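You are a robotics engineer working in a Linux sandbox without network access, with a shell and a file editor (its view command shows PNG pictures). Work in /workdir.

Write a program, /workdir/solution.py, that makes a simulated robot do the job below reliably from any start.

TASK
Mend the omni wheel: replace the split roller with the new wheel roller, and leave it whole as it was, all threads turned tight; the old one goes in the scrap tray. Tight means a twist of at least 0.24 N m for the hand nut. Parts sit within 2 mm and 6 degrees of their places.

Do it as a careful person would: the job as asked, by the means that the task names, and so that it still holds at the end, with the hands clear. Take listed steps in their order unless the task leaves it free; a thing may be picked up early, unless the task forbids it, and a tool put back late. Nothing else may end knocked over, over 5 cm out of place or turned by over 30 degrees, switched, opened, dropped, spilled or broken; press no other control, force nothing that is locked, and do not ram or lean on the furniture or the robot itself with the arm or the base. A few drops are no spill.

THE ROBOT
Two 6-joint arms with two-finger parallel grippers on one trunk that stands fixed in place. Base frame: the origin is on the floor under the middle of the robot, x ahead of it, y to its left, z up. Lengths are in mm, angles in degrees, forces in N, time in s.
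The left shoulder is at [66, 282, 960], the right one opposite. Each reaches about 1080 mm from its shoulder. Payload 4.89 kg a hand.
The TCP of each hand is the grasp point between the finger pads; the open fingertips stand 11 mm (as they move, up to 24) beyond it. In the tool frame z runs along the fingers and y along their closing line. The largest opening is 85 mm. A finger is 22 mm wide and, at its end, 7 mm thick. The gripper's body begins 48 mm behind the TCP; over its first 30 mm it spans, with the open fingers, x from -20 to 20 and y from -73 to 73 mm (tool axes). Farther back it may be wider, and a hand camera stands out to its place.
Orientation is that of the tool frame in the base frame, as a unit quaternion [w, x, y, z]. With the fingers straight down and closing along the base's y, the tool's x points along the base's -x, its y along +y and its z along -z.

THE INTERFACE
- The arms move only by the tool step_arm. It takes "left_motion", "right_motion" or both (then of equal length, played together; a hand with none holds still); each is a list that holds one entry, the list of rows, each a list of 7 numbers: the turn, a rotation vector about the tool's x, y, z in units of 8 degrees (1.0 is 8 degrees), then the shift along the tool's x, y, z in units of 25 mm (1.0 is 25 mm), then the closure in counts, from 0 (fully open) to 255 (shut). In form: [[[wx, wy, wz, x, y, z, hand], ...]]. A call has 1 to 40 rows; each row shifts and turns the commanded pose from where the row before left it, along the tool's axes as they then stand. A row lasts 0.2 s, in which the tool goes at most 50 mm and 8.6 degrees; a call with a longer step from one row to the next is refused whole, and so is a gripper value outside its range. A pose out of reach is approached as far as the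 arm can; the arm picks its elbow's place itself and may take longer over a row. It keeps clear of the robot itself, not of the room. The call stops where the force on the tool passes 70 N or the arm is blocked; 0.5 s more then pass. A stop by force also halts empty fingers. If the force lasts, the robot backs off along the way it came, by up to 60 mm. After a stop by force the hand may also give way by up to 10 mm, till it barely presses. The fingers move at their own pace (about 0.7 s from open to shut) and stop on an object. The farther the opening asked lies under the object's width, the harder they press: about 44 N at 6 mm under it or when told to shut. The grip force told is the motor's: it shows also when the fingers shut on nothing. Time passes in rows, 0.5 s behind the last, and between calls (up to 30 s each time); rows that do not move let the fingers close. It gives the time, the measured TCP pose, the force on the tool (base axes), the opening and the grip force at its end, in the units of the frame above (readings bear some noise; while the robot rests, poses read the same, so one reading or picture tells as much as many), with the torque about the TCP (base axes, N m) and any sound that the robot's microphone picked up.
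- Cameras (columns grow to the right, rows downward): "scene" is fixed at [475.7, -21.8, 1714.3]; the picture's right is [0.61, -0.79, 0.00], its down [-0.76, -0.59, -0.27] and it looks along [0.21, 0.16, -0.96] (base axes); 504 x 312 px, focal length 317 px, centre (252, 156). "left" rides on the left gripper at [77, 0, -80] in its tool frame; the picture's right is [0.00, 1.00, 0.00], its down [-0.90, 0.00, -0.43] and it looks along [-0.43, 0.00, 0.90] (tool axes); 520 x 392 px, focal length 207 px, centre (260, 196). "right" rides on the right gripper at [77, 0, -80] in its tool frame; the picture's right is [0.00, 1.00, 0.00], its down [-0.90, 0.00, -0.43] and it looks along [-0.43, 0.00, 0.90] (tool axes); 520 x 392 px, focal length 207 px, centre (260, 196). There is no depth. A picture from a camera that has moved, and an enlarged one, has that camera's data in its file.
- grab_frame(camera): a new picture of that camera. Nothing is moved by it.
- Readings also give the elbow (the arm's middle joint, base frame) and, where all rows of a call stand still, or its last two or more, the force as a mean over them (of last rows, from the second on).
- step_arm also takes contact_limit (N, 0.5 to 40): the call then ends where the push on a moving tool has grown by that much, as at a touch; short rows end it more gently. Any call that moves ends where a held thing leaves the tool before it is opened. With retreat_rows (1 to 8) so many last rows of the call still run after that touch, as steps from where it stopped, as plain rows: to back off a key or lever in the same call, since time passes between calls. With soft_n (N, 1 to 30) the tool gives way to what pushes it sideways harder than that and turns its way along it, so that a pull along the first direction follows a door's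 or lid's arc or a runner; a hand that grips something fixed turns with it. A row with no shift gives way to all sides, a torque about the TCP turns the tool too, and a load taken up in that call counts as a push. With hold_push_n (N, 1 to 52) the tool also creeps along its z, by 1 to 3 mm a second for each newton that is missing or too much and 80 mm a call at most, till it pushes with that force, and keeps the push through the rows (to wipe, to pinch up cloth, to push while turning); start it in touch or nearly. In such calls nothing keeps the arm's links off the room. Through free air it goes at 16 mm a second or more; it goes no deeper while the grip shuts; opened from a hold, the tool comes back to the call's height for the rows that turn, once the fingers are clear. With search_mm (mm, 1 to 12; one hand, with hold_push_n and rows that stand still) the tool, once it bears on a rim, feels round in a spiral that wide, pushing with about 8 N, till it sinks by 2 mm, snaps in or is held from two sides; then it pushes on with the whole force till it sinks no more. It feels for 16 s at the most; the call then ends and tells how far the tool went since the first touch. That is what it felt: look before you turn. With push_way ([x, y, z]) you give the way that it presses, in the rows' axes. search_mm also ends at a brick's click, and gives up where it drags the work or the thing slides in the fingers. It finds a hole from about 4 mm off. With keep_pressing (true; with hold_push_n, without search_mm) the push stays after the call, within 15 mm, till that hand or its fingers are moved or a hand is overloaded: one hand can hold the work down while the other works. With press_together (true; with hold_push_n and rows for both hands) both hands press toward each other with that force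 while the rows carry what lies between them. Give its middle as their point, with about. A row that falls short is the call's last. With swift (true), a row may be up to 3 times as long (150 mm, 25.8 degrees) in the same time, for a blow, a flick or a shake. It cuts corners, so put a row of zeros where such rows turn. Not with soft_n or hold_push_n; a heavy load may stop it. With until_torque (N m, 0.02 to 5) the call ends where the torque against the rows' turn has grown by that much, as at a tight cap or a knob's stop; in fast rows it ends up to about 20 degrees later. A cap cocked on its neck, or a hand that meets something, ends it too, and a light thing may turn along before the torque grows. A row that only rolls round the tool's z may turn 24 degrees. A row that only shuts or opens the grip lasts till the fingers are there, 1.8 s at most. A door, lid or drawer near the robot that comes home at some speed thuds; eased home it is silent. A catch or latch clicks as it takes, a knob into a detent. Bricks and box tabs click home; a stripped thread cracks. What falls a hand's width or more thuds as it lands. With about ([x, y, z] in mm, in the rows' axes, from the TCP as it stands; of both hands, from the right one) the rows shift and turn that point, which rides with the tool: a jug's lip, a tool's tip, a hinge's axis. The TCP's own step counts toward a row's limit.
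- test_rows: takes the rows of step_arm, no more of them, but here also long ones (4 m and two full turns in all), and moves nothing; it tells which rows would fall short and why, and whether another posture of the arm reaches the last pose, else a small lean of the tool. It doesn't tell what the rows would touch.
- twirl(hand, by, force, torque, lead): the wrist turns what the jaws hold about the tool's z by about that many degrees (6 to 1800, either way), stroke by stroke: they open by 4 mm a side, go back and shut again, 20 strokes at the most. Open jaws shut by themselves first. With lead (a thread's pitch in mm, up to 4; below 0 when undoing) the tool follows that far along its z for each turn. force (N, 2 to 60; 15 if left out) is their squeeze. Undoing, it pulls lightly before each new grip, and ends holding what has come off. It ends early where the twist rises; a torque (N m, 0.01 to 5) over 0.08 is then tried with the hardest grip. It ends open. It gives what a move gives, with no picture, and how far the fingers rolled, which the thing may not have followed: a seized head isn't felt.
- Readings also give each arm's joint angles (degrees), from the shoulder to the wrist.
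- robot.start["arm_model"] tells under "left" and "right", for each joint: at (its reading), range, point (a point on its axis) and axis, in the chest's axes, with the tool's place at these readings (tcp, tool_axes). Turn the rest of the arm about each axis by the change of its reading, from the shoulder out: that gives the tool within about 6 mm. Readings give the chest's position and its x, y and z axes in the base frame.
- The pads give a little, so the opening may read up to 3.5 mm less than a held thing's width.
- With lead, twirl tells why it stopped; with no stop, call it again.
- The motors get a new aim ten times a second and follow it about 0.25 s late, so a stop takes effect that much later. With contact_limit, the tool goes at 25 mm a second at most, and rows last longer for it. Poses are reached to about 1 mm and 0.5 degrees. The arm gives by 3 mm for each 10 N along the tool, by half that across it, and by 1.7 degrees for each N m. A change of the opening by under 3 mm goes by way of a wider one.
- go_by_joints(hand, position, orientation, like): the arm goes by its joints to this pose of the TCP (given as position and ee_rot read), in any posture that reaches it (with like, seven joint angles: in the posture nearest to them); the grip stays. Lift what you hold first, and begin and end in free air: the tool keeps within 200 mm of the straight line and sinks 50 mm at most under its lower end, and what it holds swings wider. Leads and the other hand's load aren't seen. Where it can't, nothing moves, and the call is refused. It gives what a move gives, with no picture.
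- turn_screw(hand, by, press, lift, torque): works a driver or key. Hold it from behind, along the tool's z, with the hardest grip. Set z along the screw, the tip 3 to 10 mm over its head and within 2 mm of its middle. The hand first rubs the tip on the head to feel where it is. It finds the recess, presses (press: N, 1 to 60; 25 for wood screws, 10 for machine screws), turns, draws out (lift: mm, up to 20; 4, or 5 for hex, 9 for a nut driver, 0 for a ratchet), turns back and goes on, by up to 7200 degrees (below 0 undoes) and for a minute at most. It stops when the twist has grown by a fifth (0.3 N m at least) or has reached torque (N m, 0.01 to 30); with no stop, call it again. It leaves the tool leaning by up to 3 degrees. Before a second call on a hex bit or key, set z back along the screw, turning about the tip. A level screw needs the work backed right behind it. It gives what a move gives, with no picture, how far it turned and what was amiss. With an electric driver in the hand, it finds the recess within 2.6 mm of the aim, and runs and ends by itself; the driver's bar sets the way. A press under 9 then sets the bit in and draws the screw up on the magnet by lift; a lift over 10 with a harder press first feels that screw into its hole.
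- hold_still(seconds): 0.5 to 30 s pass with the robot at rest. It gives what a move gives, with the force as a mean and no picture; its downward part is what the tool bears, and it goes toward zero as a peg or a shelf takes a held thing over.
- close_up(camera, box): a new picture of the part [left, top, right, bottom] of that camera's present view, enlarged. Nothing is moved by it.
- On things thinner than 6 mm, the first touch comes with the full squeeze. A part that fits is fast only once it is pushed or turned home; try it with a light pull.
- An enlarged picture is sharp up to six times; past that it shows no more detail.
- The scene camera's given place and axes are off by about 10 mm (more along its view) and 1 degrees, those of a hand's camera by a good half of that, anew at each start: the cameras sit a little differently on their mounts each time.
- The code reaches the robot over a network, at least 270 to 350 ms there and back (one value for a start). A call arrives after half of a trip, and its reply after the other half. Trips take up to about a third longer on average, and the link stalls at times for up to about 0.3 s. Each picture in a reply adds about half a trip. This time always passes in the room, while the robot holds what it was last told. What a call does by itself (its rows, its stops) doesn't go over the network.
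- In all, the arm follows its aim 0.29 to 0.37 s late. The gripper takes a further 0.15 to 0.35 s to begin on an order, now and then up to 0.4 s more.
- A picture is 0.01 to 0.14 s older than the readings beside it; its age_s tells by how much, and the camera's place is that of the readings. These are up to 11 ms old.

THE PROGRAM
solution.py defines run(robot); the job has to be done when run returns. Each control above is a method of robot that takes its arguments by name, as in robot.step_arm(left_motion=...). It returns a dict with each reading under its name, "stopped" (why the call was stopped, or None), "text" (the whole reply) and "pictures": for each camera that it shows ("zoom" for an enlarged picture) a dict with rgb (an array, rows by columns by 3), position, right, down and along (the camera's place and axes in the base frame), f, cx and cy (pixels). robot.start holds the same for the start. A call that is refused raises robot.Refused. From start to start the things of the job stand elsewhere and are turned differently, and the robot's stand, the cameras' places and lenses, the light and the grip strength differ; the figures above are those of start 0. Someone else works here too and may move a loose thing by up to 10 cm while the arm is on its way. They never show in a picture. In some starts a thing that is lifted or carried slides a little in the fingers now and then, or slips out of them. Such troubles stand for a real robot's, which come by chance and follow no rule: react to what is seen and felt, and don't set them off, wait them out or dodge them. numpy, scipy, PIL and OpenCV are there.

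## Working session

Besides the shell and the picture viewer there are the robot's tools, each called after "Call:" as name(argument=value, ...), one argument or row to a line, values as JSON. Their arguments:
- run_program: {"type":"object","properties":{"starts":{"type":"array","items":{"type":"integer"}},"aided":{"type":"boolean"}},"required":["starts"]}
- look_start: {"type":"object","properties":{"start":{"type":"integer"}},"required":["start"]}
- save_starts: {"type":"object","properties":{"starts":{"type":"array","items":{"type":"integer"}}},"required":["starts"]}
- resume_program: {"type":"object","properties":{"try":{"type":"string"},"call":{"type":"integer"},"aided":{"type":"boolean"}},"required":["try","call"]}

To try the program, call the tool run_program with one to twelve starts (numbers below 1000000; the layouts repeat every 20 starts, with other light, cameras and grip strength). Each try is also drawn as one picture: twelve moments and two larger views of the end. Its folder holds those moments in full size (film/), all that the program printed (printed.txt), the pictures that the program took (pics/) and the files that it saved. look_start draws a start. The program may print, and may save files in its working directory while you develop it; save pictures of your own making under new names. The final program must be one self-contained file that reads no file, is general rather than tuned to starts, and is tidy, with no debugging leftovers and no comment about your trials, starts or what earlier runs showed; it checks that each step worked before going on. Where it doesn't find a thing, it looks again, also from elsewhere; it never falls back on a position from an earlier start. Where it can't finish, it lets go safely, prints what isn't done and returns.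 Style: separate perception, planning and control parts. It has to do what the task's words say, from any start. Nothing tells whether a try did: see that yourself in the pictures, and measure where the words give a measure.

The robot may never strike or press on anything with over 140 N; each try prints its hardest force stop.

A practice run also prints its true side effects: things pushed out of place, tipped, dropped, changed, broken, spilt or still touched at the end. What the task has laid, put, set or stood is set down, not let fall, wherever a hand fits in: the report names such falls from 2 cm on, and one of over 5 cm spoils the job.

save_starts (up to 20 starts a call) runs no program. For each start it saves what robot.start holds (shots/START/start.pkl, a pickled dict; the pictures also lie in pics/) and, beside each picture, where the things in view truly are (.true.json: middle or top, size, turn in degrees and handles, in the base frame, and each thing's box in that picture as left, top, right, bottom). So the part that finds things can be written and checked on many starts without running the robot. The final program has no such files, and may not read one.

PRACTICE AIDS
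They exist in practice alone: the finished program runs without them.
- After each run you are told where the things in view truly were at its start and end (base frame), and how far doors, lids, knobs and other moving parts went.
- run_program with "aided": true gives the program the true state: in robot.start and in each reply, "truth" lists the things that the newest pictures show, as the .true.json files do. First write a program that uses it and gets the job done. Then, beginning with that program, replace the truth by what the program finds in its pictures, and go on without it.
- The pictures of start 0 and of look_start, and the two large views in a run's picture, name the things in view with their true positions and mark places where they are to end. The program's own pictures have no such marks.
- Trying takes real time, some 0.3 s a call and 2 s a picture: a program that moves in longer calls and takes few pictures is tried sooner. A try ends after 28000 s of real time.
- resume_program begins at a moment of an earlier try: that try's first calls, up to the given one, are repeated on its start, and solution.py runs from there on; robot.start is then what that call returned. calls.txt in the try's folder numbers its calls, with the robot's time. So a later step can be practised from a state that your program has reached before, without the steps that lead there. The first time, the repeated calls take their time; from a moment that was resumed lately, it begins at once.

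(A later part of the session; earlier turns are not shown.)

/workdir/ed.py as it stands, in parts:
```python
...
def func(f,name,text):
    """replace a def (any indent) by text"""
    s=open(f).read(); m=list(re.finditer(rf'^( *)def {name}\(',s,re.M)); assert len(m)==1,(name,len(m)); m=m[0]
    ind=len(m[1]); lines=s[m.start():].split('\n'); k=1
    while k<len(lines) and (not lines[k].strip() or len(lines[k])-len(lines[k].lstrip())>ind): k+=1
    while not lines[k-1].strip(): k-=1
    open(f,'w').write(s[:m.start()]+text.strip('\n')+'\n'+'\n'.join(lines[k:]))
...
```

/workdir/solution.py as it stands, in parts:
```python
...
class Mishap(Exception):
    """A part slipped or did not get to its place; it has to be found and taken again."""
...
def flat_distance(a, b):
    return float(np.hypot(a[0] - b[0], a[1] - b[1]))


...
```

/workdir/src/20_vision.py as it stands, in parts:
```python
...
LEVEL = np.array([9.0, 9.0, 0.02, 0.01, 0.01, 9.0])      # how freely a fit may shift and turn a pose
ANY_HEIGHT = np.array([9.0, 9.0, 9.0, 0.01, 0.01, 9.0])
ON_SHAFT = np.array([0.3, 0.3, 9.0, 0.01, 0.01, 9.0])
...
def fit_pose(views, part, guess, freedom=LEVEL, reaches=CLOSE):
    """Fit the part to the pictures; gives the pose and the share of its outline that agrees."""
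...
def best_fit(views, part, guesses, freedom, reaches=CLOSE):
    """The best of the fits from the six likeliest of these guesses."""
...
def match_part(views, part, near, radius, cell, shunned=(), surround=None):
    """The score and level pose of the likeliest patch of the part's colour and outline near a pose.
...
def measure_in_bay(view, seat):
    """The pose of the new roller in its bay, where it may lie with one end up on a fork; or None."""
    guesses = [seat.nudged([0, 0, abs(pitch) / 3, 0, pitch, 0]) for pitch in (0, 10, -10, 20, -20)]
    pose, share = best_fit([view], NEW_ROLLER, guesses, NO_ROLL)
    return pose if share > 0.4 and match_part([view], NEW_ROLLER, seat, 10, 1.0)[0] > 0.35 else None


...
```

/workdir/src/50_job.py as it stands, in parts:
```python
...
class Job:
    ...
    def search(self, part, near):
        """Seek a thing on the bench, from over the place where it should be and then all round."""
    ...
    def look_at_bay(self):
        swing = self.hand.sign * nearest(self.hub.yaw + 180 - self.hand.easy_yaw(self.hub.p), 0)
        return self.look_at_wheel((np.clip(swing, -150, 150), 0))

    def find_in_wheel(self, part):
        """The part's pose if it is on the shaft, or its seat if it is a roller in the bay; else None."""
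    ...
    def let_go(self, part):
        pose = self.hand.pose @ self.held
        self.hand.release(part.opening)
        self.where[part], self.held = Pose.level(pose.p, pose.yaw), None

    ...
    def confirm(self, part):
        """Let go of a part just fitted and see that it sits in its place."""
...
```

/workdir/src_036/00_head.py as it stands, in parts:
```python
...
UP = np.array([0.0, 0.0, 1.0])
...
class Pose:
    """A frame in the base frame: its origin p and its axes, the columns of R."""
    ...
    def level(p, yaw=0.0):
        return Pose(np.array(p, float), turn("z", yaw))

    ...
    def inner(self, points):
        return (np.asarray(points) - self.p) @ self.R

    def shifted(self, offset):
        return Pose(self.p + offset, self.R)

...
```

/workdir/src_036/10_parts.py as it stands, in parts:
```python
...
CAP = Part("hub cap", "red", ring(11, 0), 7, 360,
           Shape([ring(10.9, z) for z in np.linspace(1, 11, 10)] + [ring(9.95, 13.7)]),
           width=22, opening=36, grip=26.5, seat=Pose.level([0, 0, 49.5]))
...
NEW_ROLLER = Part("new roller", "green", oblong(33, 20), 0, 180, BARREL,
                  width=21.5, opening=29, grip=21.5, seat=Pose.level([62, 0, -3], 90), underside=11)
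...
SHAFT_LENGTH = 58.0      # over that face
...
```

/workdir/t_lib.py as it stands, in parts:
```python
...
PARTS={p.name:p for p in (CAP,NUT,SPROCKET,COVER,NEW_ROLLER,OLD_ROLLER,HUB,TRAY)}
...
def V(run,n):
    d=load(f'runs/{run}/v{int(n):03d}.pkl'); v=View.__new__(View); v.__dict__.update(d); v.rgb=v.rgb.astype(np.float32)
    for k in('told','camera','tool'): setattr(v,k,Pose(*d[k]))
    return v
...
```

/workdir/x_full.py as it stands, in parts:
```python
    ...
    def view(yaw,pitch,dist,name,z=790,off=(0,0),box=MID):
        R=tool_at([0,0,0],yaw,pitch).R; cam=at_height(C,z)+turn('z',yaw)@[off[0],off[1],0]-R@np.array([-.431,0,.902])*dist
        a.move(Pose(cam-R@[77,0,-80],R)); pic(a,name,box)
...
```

```bash
cd /workdir && cat src/30_plan.py src/40_hand.py
```

```text
# =============================================================================
# Planning
# =============================================================================

USUAL_BENCH_Z = 740.0    # where the search for the wheel begins
HIGH_Z = 1095.0          # the hands are over everything that stands on the bench
HOLD_DOWN_WIDTH = 63.0
ANY_SWING = np.array([0, 30, -30, 60, -60, 90])
ASLANT = 7.0             # a part that leans more than this is first set upright
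STACK = (CAP, NUT, SPROCKET, COVER)
WHEEL_TOUR = ((150, 0, 50, 230), (150, 0, 0, 180), (60, 0, 0, 180), (0, 20, -30, 190),
              (-30, 0, 0, 180), (-120, 0, 0, 180), (-120, -10, -50, 230))


def viewpoint(hand, point, swing, pitch, aside, distance):
    """The tool pose from which the camera looks at the point; swing is from the easy yaw."""
    yaw = hand.easy_yaw(point) + hand.sign * swing
    axes = tool_at(point, yaw, pitch).R
    camera = point + aside * heading(yaw + 90) - distance * axes @ [-0.431, 0, 0.902]
    return Pose(camera - axes @ [77, 0, -80], axes)


def parking_pose(hand):
    return tool_at([420, 400 * hand.sign, HIGH_Z], 0)


def finger_room(tool, opening, things):
    """How far the open fingertips stay from the things, (point, radius) pairs; 12 is room enough."""
    corners = tool.outer([[x, side * (opening / 2 + y), 24]
                          for x in (-11, 0, 11) for y in (0, 7) for side in (1, -1)])
    return min([12] + [np.hypot(*(corners - point).T[:2]).min() - radius for point, radius in things])


def roomiest(tools, opening, things):
    """The first of these tool poses that leaves the fingers room; if need be, slid a little off centre."""
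    choices = [(tool.nudged([slide, 0, 0, 0, 0, 0]), abs(slide) / 2) for slide in (0, 6, -6) for tool in tools]
    return max(choices, key=lambda choice: finger_room(choice[0], opening, things) - choice[1])[0]


def grasp_pose(hand, part, pose, things=()):
    """Where the tool takes the part: a roller across its barrel, the nut by two lobes a side."""
    point, yaw = pose.p + part.grip * UP, hand.easy_yaw(pose.p)
    if part.shape is BARREL:
        return tool_at(point, nearest(pose.yaw, yaw, 180))
    if part is NUT:
        yaw = nearest(pose.yaw + NUT.period / 2, yaw, NUT.period)
    return roomiest([tool_at(point, yaw + swing) for swing in ANY_SWING], part.opening, things)


def hold_down_pose(helper, hub):
    """The helper leans in from its side, its fingertips on two opposite spokes of the cover."""
    yaw = nearest(hub.yaw + HUB.period / 2, -55.0 * helper.sign, HUB.period)
    axes = tool_at(hub.p, yaw, -47).R
    return Pose(hub.p + 7.5 * UP - heading(yaw) - axes @ [11, 0, fingertip(HOLD_DOWN_WIDTH)], axes)


def choose_spots(views, hand, wheel, things, parts):
    """For each part a place on bare bench near the wheel, with room for the hand all round.

    things are (point, radius) pairs of the low things known. Whatever else isn't bench may be
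    tall or may be the bench's edge, and gets a wider berth.
    """
    chart = Map(views, wheel, 420, 4.0)
    bare = ndimage.binary_closing(chart.mask("bench") > 0.4, iterations=1)
    room = np.full(bare.shape, np.inf)
    for point, radius in things:
        bare |= chart.distance(point) < radius + 18
        room = np.minimum(room, chart.distance(point) - radius)
    berth = ndimage.distance_transform_edt(bare) * chart.cell
    reach = chart.distance(hand.base)
    effort = 0.05 * chart.distance(wheel) + np.interp(reach, [0, 400, 790, 870, 1300], [400, 0, 0, 10, 440])
    spots = {}
    for part in sorted(parts, key=lambda part: -part.radius):
        spare = np.minimum(berth - max(80, part.radius + 25), room - max(52, part.radius + 15))
        _, spots[part] = chart.peak(np.minimum(spare, 8) - effort)
        room = np.minimum(room, chart.distance(spots[part]) - part.radius)
    return spots


def choose_lane(views, hand, wheel):
    """A place on the bench, with the yaw along which the tool has room to lean far forward and back."""
    chart = Map(views, wheel, 600, 5.0)
    bare, lanes = chart.mask("bench") > 0.4, []
    room = np.minimum(ndimage.distance_transform_edt(bare) * chart.cell / 95, 1)
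    for yaw in hand.easy_yaw(wheel) + np.array([0, 25, -25, 50, -50, 75]):
        clear = chart.share(bare, chart.stencil(oblong(480, 150) + [90, 0, 0], yaw, 340))
        awkward = (chart.distance(hand.base) < 420) | (chart.distance(hand.base - 240 * heading(yaw)) > 820)
        score, point = chart.peak(clear + room - awkward)
        lanes.append((score, Pose.level(point, yaw)))
    return max(lanes, key=lambda item: item[0])[1]


def plan_roll(hand, part, pose, lane, things):
    """How to bring a part that lies awkwardly to the lane and nearer to upright: the fingers' opening,
    and the tool's poses as it takes the part and as it sets it down.

    The fingers close across the slope and then lean forward. A part that is hemmed in is only moved.
    So is one that lies upside down, until it is in the lane, where they can take it leaning back.
    """
    opening = {COVER: COVER.opening, NEW_ROLLER: 54, OLD_ROLLER: 54}.get(part, 2 * part.radius + 12)
    middle = pose.outer([0, 0, 16 if part is COVER else part.waist])
    tip, easy = at_height(middle, max(middle[2] - 4.5, lane.p[2] + 2)), hand.easy_yaw(middle)

    def pinch(yaws, pitch=0):
        from_tip = [pitch / 4, 0, -fingertip(opening - 13), 0, 0, 0]
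        return roomiest([tool_at(tip, yaw, pitch).nudged(from_tip) for yaw in yaws], opening, things)

    across = pinch([easy + np.clip(nearest(bearing(-pose.R[:, 2]) - easy, 0), -165, 165)])
    if part.shape is BARREL:
        pick, pitch = pinch([nearest(pose.yaw + swing, easy, 180) for swing in (90, 0)]), 0
    elif pose.tilt > 165 and flat_distance(middle, lane.p) < 40:
        pick, pitch = pinch([lane.yaw], -40), 50 if part is CAP else 65     # the top-heavy cap topples back
    elif ASLANT < pose.tilt <= 165 and finger_room(across, opening, things) > 0:
        pick, pitch = across, min(pose.tilt, 65)
    else:
        pick, pitch = pinch(easy + ANY_SWING), 0
    return opening, pick, tool_at(lane.p, lane.yaw, pitch).nudged([*-pick.inner(middle), 0, 0, 0])
# =============================================================================
# Control
# =============================================================================

class Hand:
    """One arm with its gripper. It keeps the newest readings."""

    def __init__(self, robot, side):
        self.robot, self.side = robot, side
        self.sign = 1 if side == "left" else -1
        self.base = np.add(robot.start["chest position"], robot.start["arm_model"][side]["point"][0])
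        self.load, self.load_width = None, 0.0
        self.note(robot.start)
        self.closure = closure_for(self.width)

    def note(self, reply):
        side = self.side
        w, x, y, z = reply[f"{side}_ee_rot"]
        self.pose = Pose(np.array(reply[f"{side}_position"], float),
                         Rotation.from_quat([x, y, z, w]).as_matrix())
        self.width = reply[f"{side}_width"]
        self.force = np.array(reply[f"{side}_ft_force"])
        self.twist = reply[f"{side}_ft_torque"][2]
        self.stopped = reply["stopped"]
        self.heard_snap = "snap" in reply["text"]

    def easy_yaw(self, point):
        """The yaw that puts the wrist in the middle of its range over this point."""
        lean = np.degrees(np.arcsin(133 / flat_distance(point, self.base)))
        return bearing(point - self.base) + self.sign * lean

    def within_reach(self, pose):
        """The pose, drawn in toward the arm's base as far as the elbow needs to stay bent."""
        wrist = pose.outer([0, 0, -242]) - self.base
        farthest = np.hypot(np.sqrt(795 ** 2 - wrist[2] ** 2) + 100, 133)
        return pose.shifted(at_height(wrist, 0) * min(farthest / np.hypot(*wrist[:2]) - 1, 0))

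    def yaw_at(self, pose):
        return nearest(bearing(pose.R[:, 1]) - 90, self.easy_yaw(pose.p))

    @property
    def yaw(self):
        return self.yaw_at(self.pose)

    def play(self, rows, **options):
        rows = [[*map(float, row), self.closure] for row in rows]
        self.note(self.robot.step_arm(**{f"{self.side}_motion": [rows]}, **options))
        if self.load and self.width < self.load_width - 9:
            lost, self.load = self.load, None
            raise Mishap(f"the {lost.name} is not in the fingers")

    def rows_through(self, poses):
        steps = [a.inverse() @ b for a, b in zip([self.pose, *poses], poses)]
        return [[*Rotation.from_matrix(s.R).as_rotvec(degrees=True) / 8, *s.p / 25] for s in steps]

    def line(self, start, end, stride):
        """Poses from start to end; the yaw goes round the way that the wrist allows."""
        swing = self.yaw_at(end) - self.yaw_at(start)
        lean = Rotation.from_matrix((turn("z", swing) @ start.R).T @ end.R).as_rotvec(degrees=True)
        count = int(max(np.linalg.norm(end.p - start.p) / stride,
                        np.hypot(swing, np.linalg.norm(lean)) / 8.2)) + 1
        return [Pose(start.p + t * (end.p - start.p), turn("z", t * swing) @ start.R)
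                .nudged([0, 0, 0, *t * lean]) for t in np.arange(1, count + 1) / count]

    def move(self, *waypoints):
        """Go through the waypoints in straight lines, as far as they are in reach, and come to rest."""
        stride, poses = 30.0 if self.load else 42.0, []
        waypoints = [self.within_reach(pose) for pose in waypoints]
        for start, end in zip([self.pose, *waypoints], waypoints):
            poses += [self.within_reach(pose) for pose in self.line(start, end, stride)] + [end]
        poses.append(waypoints[-1])
        for _ in range(10):
            batch, poses = poses[:MOST_ROWS], poses[MOST_ROWS:]
            self.play(self.rows_through(batch))
            if self.stopped and "left the tool" not in self.stopped:
                raise Failure(f"the {self.side} arm was held up: {self.stopped}")
            if self.stopped:     # fingers that spring back from a touch also end a call
                reached = np.argmin([np.linalg.norm(pose.p - self.pose.p) for pose in batch])
                poses = self.line(self.pose, batch[reached], stride) + batch[reached + 1:] + poses
            if not poses:
                break
        if np.linalg.norm(self.pose.p - waypoints[-1].p) > 20:
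            raise Failure(f"the {self.side} arm can't reach {waypoints[-1].p.round()}")

    def feel_to(self, target, newtons=5):
        """Go slowly to the target; tells whether something was touched on the way."""
        self.play(self.rows_through(self.line(self.pose, target, 5.0)[:MOST_ROWS]), contact_limit=newtons)
        return bool(self.stopped)

    def settle(self, target):
        """Take out the last millimetre or two; rows under a held push run true."""
        for _ in range(3):
            self.play(self.rows_through(self.line(self.pose, target, 5.0)), hold_push_n=1)
            if flat_distance(self.pose.p, target.p) < 0.45 and abs(self.pose.p[2] - target.p[2]) < 0.9:
                return

    def press(self, newtons, rows, line=None, way=-UP, **options):
        """Creep up or down, at 0.4 mm a row for each newton, till the push is that strong.

        It first lines up over the pose given as line, or else gives way to what pushes it aside.
        """
        line = line or self.pose.shifted(0.15 * self.force)
        poses = self.line(self.pose, Pose(at_height(line.p, self.pose.p[2]), line.R), 5.0)
        poses = (poses + poses[-1:] * rows)[:MOST_ROWS]
        self.play(self.rows_through(poses), hold_push_n=newtons,
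                  push_way=[float(c) for c in way @ self.pose.R], **options)

    def creep(self, distance, newtons, line=None):
        """Press on for as long as it takes to rise by that distance, or to sink if it's negative."""
        self.press(newtons, int(abs(distance) / (0.4 * newtons)) + 3, line, np.sign(distance) * UP)

    def rest(self, rows=1, **options):
        self.play([[0] * 6] * rows, **options)

    def roll(self, degrees, rate, **options):
        """Turn about the upright tool, anticlockwise from above, by rate degrees a row."""
        count = int(abs(degrees) / rate) + 1
        self.play([[0, 0, -degrees / count / 8, 0, 0, 0]] * count, **options)

    def set_opening(self, width):
        """The fingers go to this opening during the next move."""
        self.load, self.closure = None, closure_for(width)

    def release(self, width):
        """Ease off any push, then open."""
        self.press(1, 3)
        self.set_opening(width)
        self.rest()

    def grip(self, part, slack=3.5):
        self.load, self.closure = None, SHUT
        self.rest()
        if self.width < 10 or abs(self.width - part.width) > slack:
            raise Mishap(f"the fingers didn't close on the {part.name}")
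        self.load, self.load_width = part, self.width
```

```bash
cd /workdir && cat > t37.py <<'EOF'
from t_lib import *
A={0:[],1:[]}
for d in sorted(glob.glob('runs/02[0-2]_start*')+glob.glob('runs/03[3-6]_start*')):
    run=d[5:]; seen=set()
    for l in open(d+'/log.txt'):
        m=re.search(r'< match_part \(view(\d+)\) new roller <\[(.*?)\] y(\S+) t\S+> 10 1.00 => \((\S+),',l)
        if m and m[1] not in seen:
            seen.add(m[1])
            try: v=V(run,m[1])
            except Exception: continue
            seat=Pose.level(np.array(m[2].split(),float),float(m[3]))
            if not v.truth: continue
            t=min((t for t in v.truth if t['name']=='wheel roller'),key=lambda t:np.linalg.norm(t['centre']-seat.p))
            off=np.linalg.norm(t['centre']-seat.p)
            if off>10: continue
            r=measure_in_bay(v,seat)
            p,s=best_fit([v],NEW_ROLLER,[seat.shifted(h*UP) for h in (0,3,6)],ANY_HEIGHT)
            p2,s2=fit_pose([v],NEW_ROLLER,seat,LEVEL)
            row=[seat.inner(t['centre'])[2],seat.inner(r.p)[2],*seat.inner(p.p),s,s2,np.linalg.norm(p2.p-seat.p)]
            A[int(off>2)].append(row)
            if off>2: print(run,m[1],np.round(row,2))
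a=np.array(A[0]); print(a.min(0),a.mean(0),a.max(0),sep='\n')
EOF
python t37.py
```

```text
034_start108 39 [ 7.1   6.32 -1.4  -2.13  2.99  0.59  0.6   2.06]
034_start108 40 [ 7.1   6.62 -0.37 -2.31  4.98  0.67  0.53  2.07]
036_start112 40 [ 4.1   2.6  -0.53 -0.    2.    0.82  0.8   0.37]
036_start112 41 [ 4.1   2.9  -0.5  -0.1   2.23  0.8   0.76  0.28]
036_start112 43 [ 7.1   6.03 -0.66  1.4   5.46  0.77  0.46  1.53]
036_start112 44 [ 7.1   5.69 -0.63  1.57  4.92  0.8   0.47  1.67]
036_start112 46 [ 6.1   5.56 -0.65  1.4   4.94  0.76  0.47  1.56]
036_start112 47 [ 6.1   5.56 -0.67  1.44  4.96  0.77  0.48  1.6 ]
036_start113 40 [ 4.1   2.19 -0.47  0.1   1.55  0.81  0.79  0.45]
036_start113 41 [ 4.1   2.24 -0.55  0.15  1.62  0.81  0.8   0.5 ]
036_start113 43 [ 4.1   2.46 -0.55  0.37  1.85  0.81  0.79  0.68]
036_start113 44 [ 4.1   2.32 -0.56  0.46  1.95  0.82  0.81  0.75]
036_start114 40 [ 6.1   6.99 -0.51  0.29  4.7   0.61  0.51  1.4 ]
036_start114 41 [ 6.1   6.52 -1.96  0.42  5.23  0.6   0.53  1.63]
036_start114 43 [ 6.1   6.93 -1.43  0.24  4.    0.57  0.53  1.16]
036_start114 44 [ 6.1   7.08 -1.33  0.22  4.74  0.55  0.52  1.  ]
036_start115 40 [ 6.3   7.07 -0.05 -0.04  5.24  0.66  0.48  1.11]
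036_start115 41 [ 6.3   7.1  -0.07 -0.02  5.06  0.67  0.5   1.09]
036_start115 43 [ 6.3   7.52 -0.79  0.1   5.41  0.67  0.47  0.58]
036_start115 44 [ 6.3   7.35 -0.74  0.14  5.62  0.67  0.5   0.58]
036_start115 48 [ 5.3   5.71 -2.76  0.2   7.02  0.51  0.4   1.68]
036_start115 50 [ 5.3   6.01 -2.59  0.23  6.96  0.5   0.4   1.57]
036_start115 51 [ 5.3   5.81 -2.56  0.21  7.3   0.51  0.41  1.61]
036_start115 53 [-4.7  -5.8  -1.76  0.36 -8.57  0.4   0.21  0.48]
036_start115 57 [-4.7  -5.74 -1.85  0.35 -9.99  0.41  0.23  0.64]
036_start115 59 [-4.7  -5.52 -1.8   0.32 -8.52  0.41  0.24  1.01]
036_start117 70 [ 6.2   6.68 -0.24  0.17  5.06  0.7   0.41  0.58]
036_start117 71 [ 6.2   6.7  -0.32  0.22  4.91  0.67  0.41  0.53]
036_start117 73 [ 6.2   6.89 -0.27 -0.42  4.92  0.68  0.43  0.55]
036_start117 74 [ 6.2   6.63 -0.29 -0.37  4.64  0.68  0.41  0.38]
036_start117 78 [-3.8  -4.5  -1.72  0.63 -3.69  0.29  0.23  0.51]
036_start117 80 [-3.8  -4.99  0.33  0.36 -1.16  0.28  0.29  0.95]
036_start117 101 [-3.8  -4.64 -2.15  0.81 -4.9   0.28  0.26  0.3 ]
036_start117 122 [-3.8  -4.72 -2.66  0.76 -5.28  0.29  0.24  0.46]
036_start118 41 [ 5.9   7.01 -0.47  0.2   5.26  0.66  0.49  0.84]
036_start118 42 [ 5.9   7.02 -0.49  0.2   5.04  0.67  0.45  0.46]
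036_start118 44 [ 5.9   6.99 -0.2   0.14  5.05  0.67  0.49  0.88]
036_start118 45 [ 5.9   7.07 -0.21  0.11  5.15  0.67  0.41  0.4 ]
036_start119 40 [3.8  2.94 0.48 0.42 2.29 0.79 0.79 0.72]
036_start119 41 [3.8  3.03 0.54 0.36 2.43 0.79 0.79 0.68]
036_start119 43 [5.8  5.67 0.34 0.55 4.9  0.71 0.48 0.86]
036_start119 44 [5.8  5.81 0.43 0.54 4.77 0.72 0.52 1.28]
[-0.4  -0.88 -0.72 -0.3  -1.29  0.65  0.66  0.07]
[-0.01 -0.02 -0.03  0.08 -0.46  0.7   0.72  0.38]
[0.3  1.42 0.72 0.58 0.39 0.78 0.79 0.8 ]
```

```bash
cd /workdir && cat > t38.py <<'EOF'
from t_lib import *
import collections
A=collections.defaultdict(list)
NAME={'hub cap':'hub cap','hand nut':'hand nut','sprocket':'drive sprocket','cover':'wheel cover'}
for d in sorted(glob.glob('runs/02[0-2]_start*')+glob.glob('runs/03[3-6]_start*')):
    run=d[5:]; seen=set()
    for l in open(d+'/log.txt'):
        m=re.search(r'< measure_on_shaft view(\d+) ([a-z ]+?) <\[(.*?)\] y(\S+) t\S+> => (None|<\[(.*?)\])',l)
        if m and m[5]!='None':
            part=PARTS[m[2]]; seat=Pose.level(np.array(m[3].split(),float),float(m[4]))
            try: view=V(run,m[1])
            except Exception: continue
            yaws = [0.0] if part is CAP else np.arange(0, part.period, 7.5)
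            guesses = [Pose.level(seat.p + height * UP, seat.yaw + yaw) for height in np.arange(0, SHAFT_LENGTH + 1 - part.seat.p[2], 4) for yaw in yaws]
            pose, share = best_fit([view], part, guesses, ON_SHAFT)
            h=pose.p[2]-seat.p[2]
            if h<3.5: A[m[2]].append((h,share))
for k,a in A.items():
    a=np.array(a); print(k,len(a),a.min(0),a.mean(0),a.max(0),a.std(0),np.sort(a[:,0])[-5:])
# presence test for the new roller
for d in sorted(glob.glob('runs/03[3-6]_start*')):
    run=d[5:]; seen=set()
    for l in open(d+'/log.txt'):
        m=re.search(r'< match_part \(view(\d+)\) new roller <\[(.*?)\] y(\S+) t\S+> 10 1.00 => \((\S+),',l)
        if m and m[1] not in seen and float(m[4])>0.3:
            seen.add(m[1]); v=V(run,m[1]); seat=Pose.level(np.array(m[2].split(),float),float(m[3]))
            t=min((t for t in v.truth if t['name']=='wheel roller'),key=lambda t:np.linalg.norm(t['centre']-seat.p))
            if np.linalg.norm(t['centre']-seat.p)>10:
                p,s=best_fit([v],NEW_ROLLER,[seat.shifted(h*UP) for h in (0,3,6)],ANY_HEIGHT)
                print(run,m[1],m[4],seat.inner(t['centre']).round(1),t['tilt'],round(s,2),seat.inner(p.p).round(1))
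EOF
timeout 550 python t38.py
```

```text
hub cap 120 [-0.95  0.98] [-0.2  1. ] [1.66 1.  ] [0.53 0.01] [1.38 1.56 1.57 1.59 1.66]
hand nut 106 [-1.13  0.84] [-0.43  0.91] [0.14 0.96] [0.22 0.02] [-0.03  0.03  0.05  0.07  0.14]
sprocket 116 [-1.9  0.7] [-0.98  0.92] [0.04 0.95] [0.35 0.04] [-0.34 -0.33 -0.31 -0.04  0.04]
cover 127 [-0.54  0.95] [0.   0.99] [0.45 1.  ] [0.19 0.01] [0.29 0.3  0.36 0.4  0.45]
034_start107 38 0.72 [ -3.6  -8.1 -12.9] 60 0.12 [-1.3 -1.7 -6.1]
034_start107 55 0.73 [ -3.9  -8.  -12.9] 60 0.11 [-0.2 -2.   5.8]
034_start107 72 0.72 [ -3.9  -7.9 -12.9] 60 0.14 [-0.4 -1.4  5.8]
034_start107 89 0.73 [ -3.8  -8.2 -12.9] 60 0.13 [-0.6 -1.9  3.3]
034_start107 106 0.73 [ -3.7  -8.  -12.9] 60 0.11 [-0.6 -2.   3.1]
035_start111 37 0.62 [ 1.1 13.  -2.4] 93 0.0 [0. 0. 0.]
035_start111 57 0.63 [ 1.1 13.  -2.4] 93 0.09 [5.2 2.2 6.6]
035_start111 77 0.62 [ 0.8 13.  -2.4] 93 0.0 [0. 0. 3.]
035_start111 97 0.62 [ 1.  13.  -2.4] 93 0.12 [-4.5 -0.2 -0.3]
035_start111 117 0.63 [ 1.  12.9 -2.4] 93 0.0 [0. 0. 0.]
```

```bash
cd /workdir && cat > e17.py <<'EOF'
from ed import *
func(V, 'measure_in_bay', '''def measure_in_bay(view, seat):
    """The level pose of the new roller in its bay, high if one end lies on a fork; or None."""
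    pose, share = best_fit([view], NEW_ROLLER, [seat.shifted(height * UP) for height in (0, 3, 6)], ANY_HEIGHT)
    return pose if share > 0.22 and match_part([view], NEW_ROLLER, seat, 10, 1.0)[0] > 0.35 else None
''')
func(J, 'confirm', '''    def confirm(self, part):
        """Let go of a part just fitted and see that it sits in its place."""
        self.let_go(part)
        if part is NEW_ROLLER:
            pose, highest = measure_in_bay(self.look_at_bay(), self.seat(part)), 1.4
        else:
            pose, highest = self.find_in_wheel(part), 2.5
        seat = self.seat(part)
        if pose is None or flat_distance(pose.p, seat.p) > 2.2 or not -3 < pose.p[2] - seat.p[2] < highest:
            raise Mishap(f"the {part.name} doesn't sit right")
        self.where[part] = seat
''')
EOF
python e17.py && grep -n "def confirm" -A 14 src/50_job.py && grep -n "def measure_in_bay" -A 5 src/20_vision.py && ./b.sh x_dbg.py x_drop5.py && python -c "import ast;ast.parse(open('solution.py').read())"
```

```text
610:    def confirm(self, part):
611-        """Let go of a part just fitted and see that it sits in its place."""
612-        self.let_go(part)
613-        if part is NEW_ROLLER:
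614-            pose, highest = measure_in_bay(self.look_at_bay(), self.seat(part)), 1.4
615-        else:
616-            pose, highest = self.find_in_wheel(part), 2.5
617-        seat = self.seat(part)
618-        if pose is None or flat_distance(pose.p, seat.p) > 2.2 or not -3 < pose.p[2] - seat.p[2] < highest:
619-            raise Mishap(f"the {part.name} doesn't sit right")
620-        self.where[part] = seat
621-
622-    def final_check(self):
623-        views = [self.look_at_wheel((swing, swing + 20)) for swing in (0, 90, -90)]
624-        if np.min(green_shares(views, self.hub)) < 0.4:
307:def measure_in_bay(view, seat):
308-    """The level pose of the new roller in its bay, high if one end lies on a fork; or None."""
309-    pose, share = best_fit([view], NEW_ROLLER, [seat.shifted(height * UP) for height in (0, 3, 6)], ANY_HEIGHT)
310-    return pose if share > 0.22 and match_part([view], NEW_ROLLER, seat, 10, 1.0)[0] > 0.35 else None
311-
312-
1726 solution.py
```

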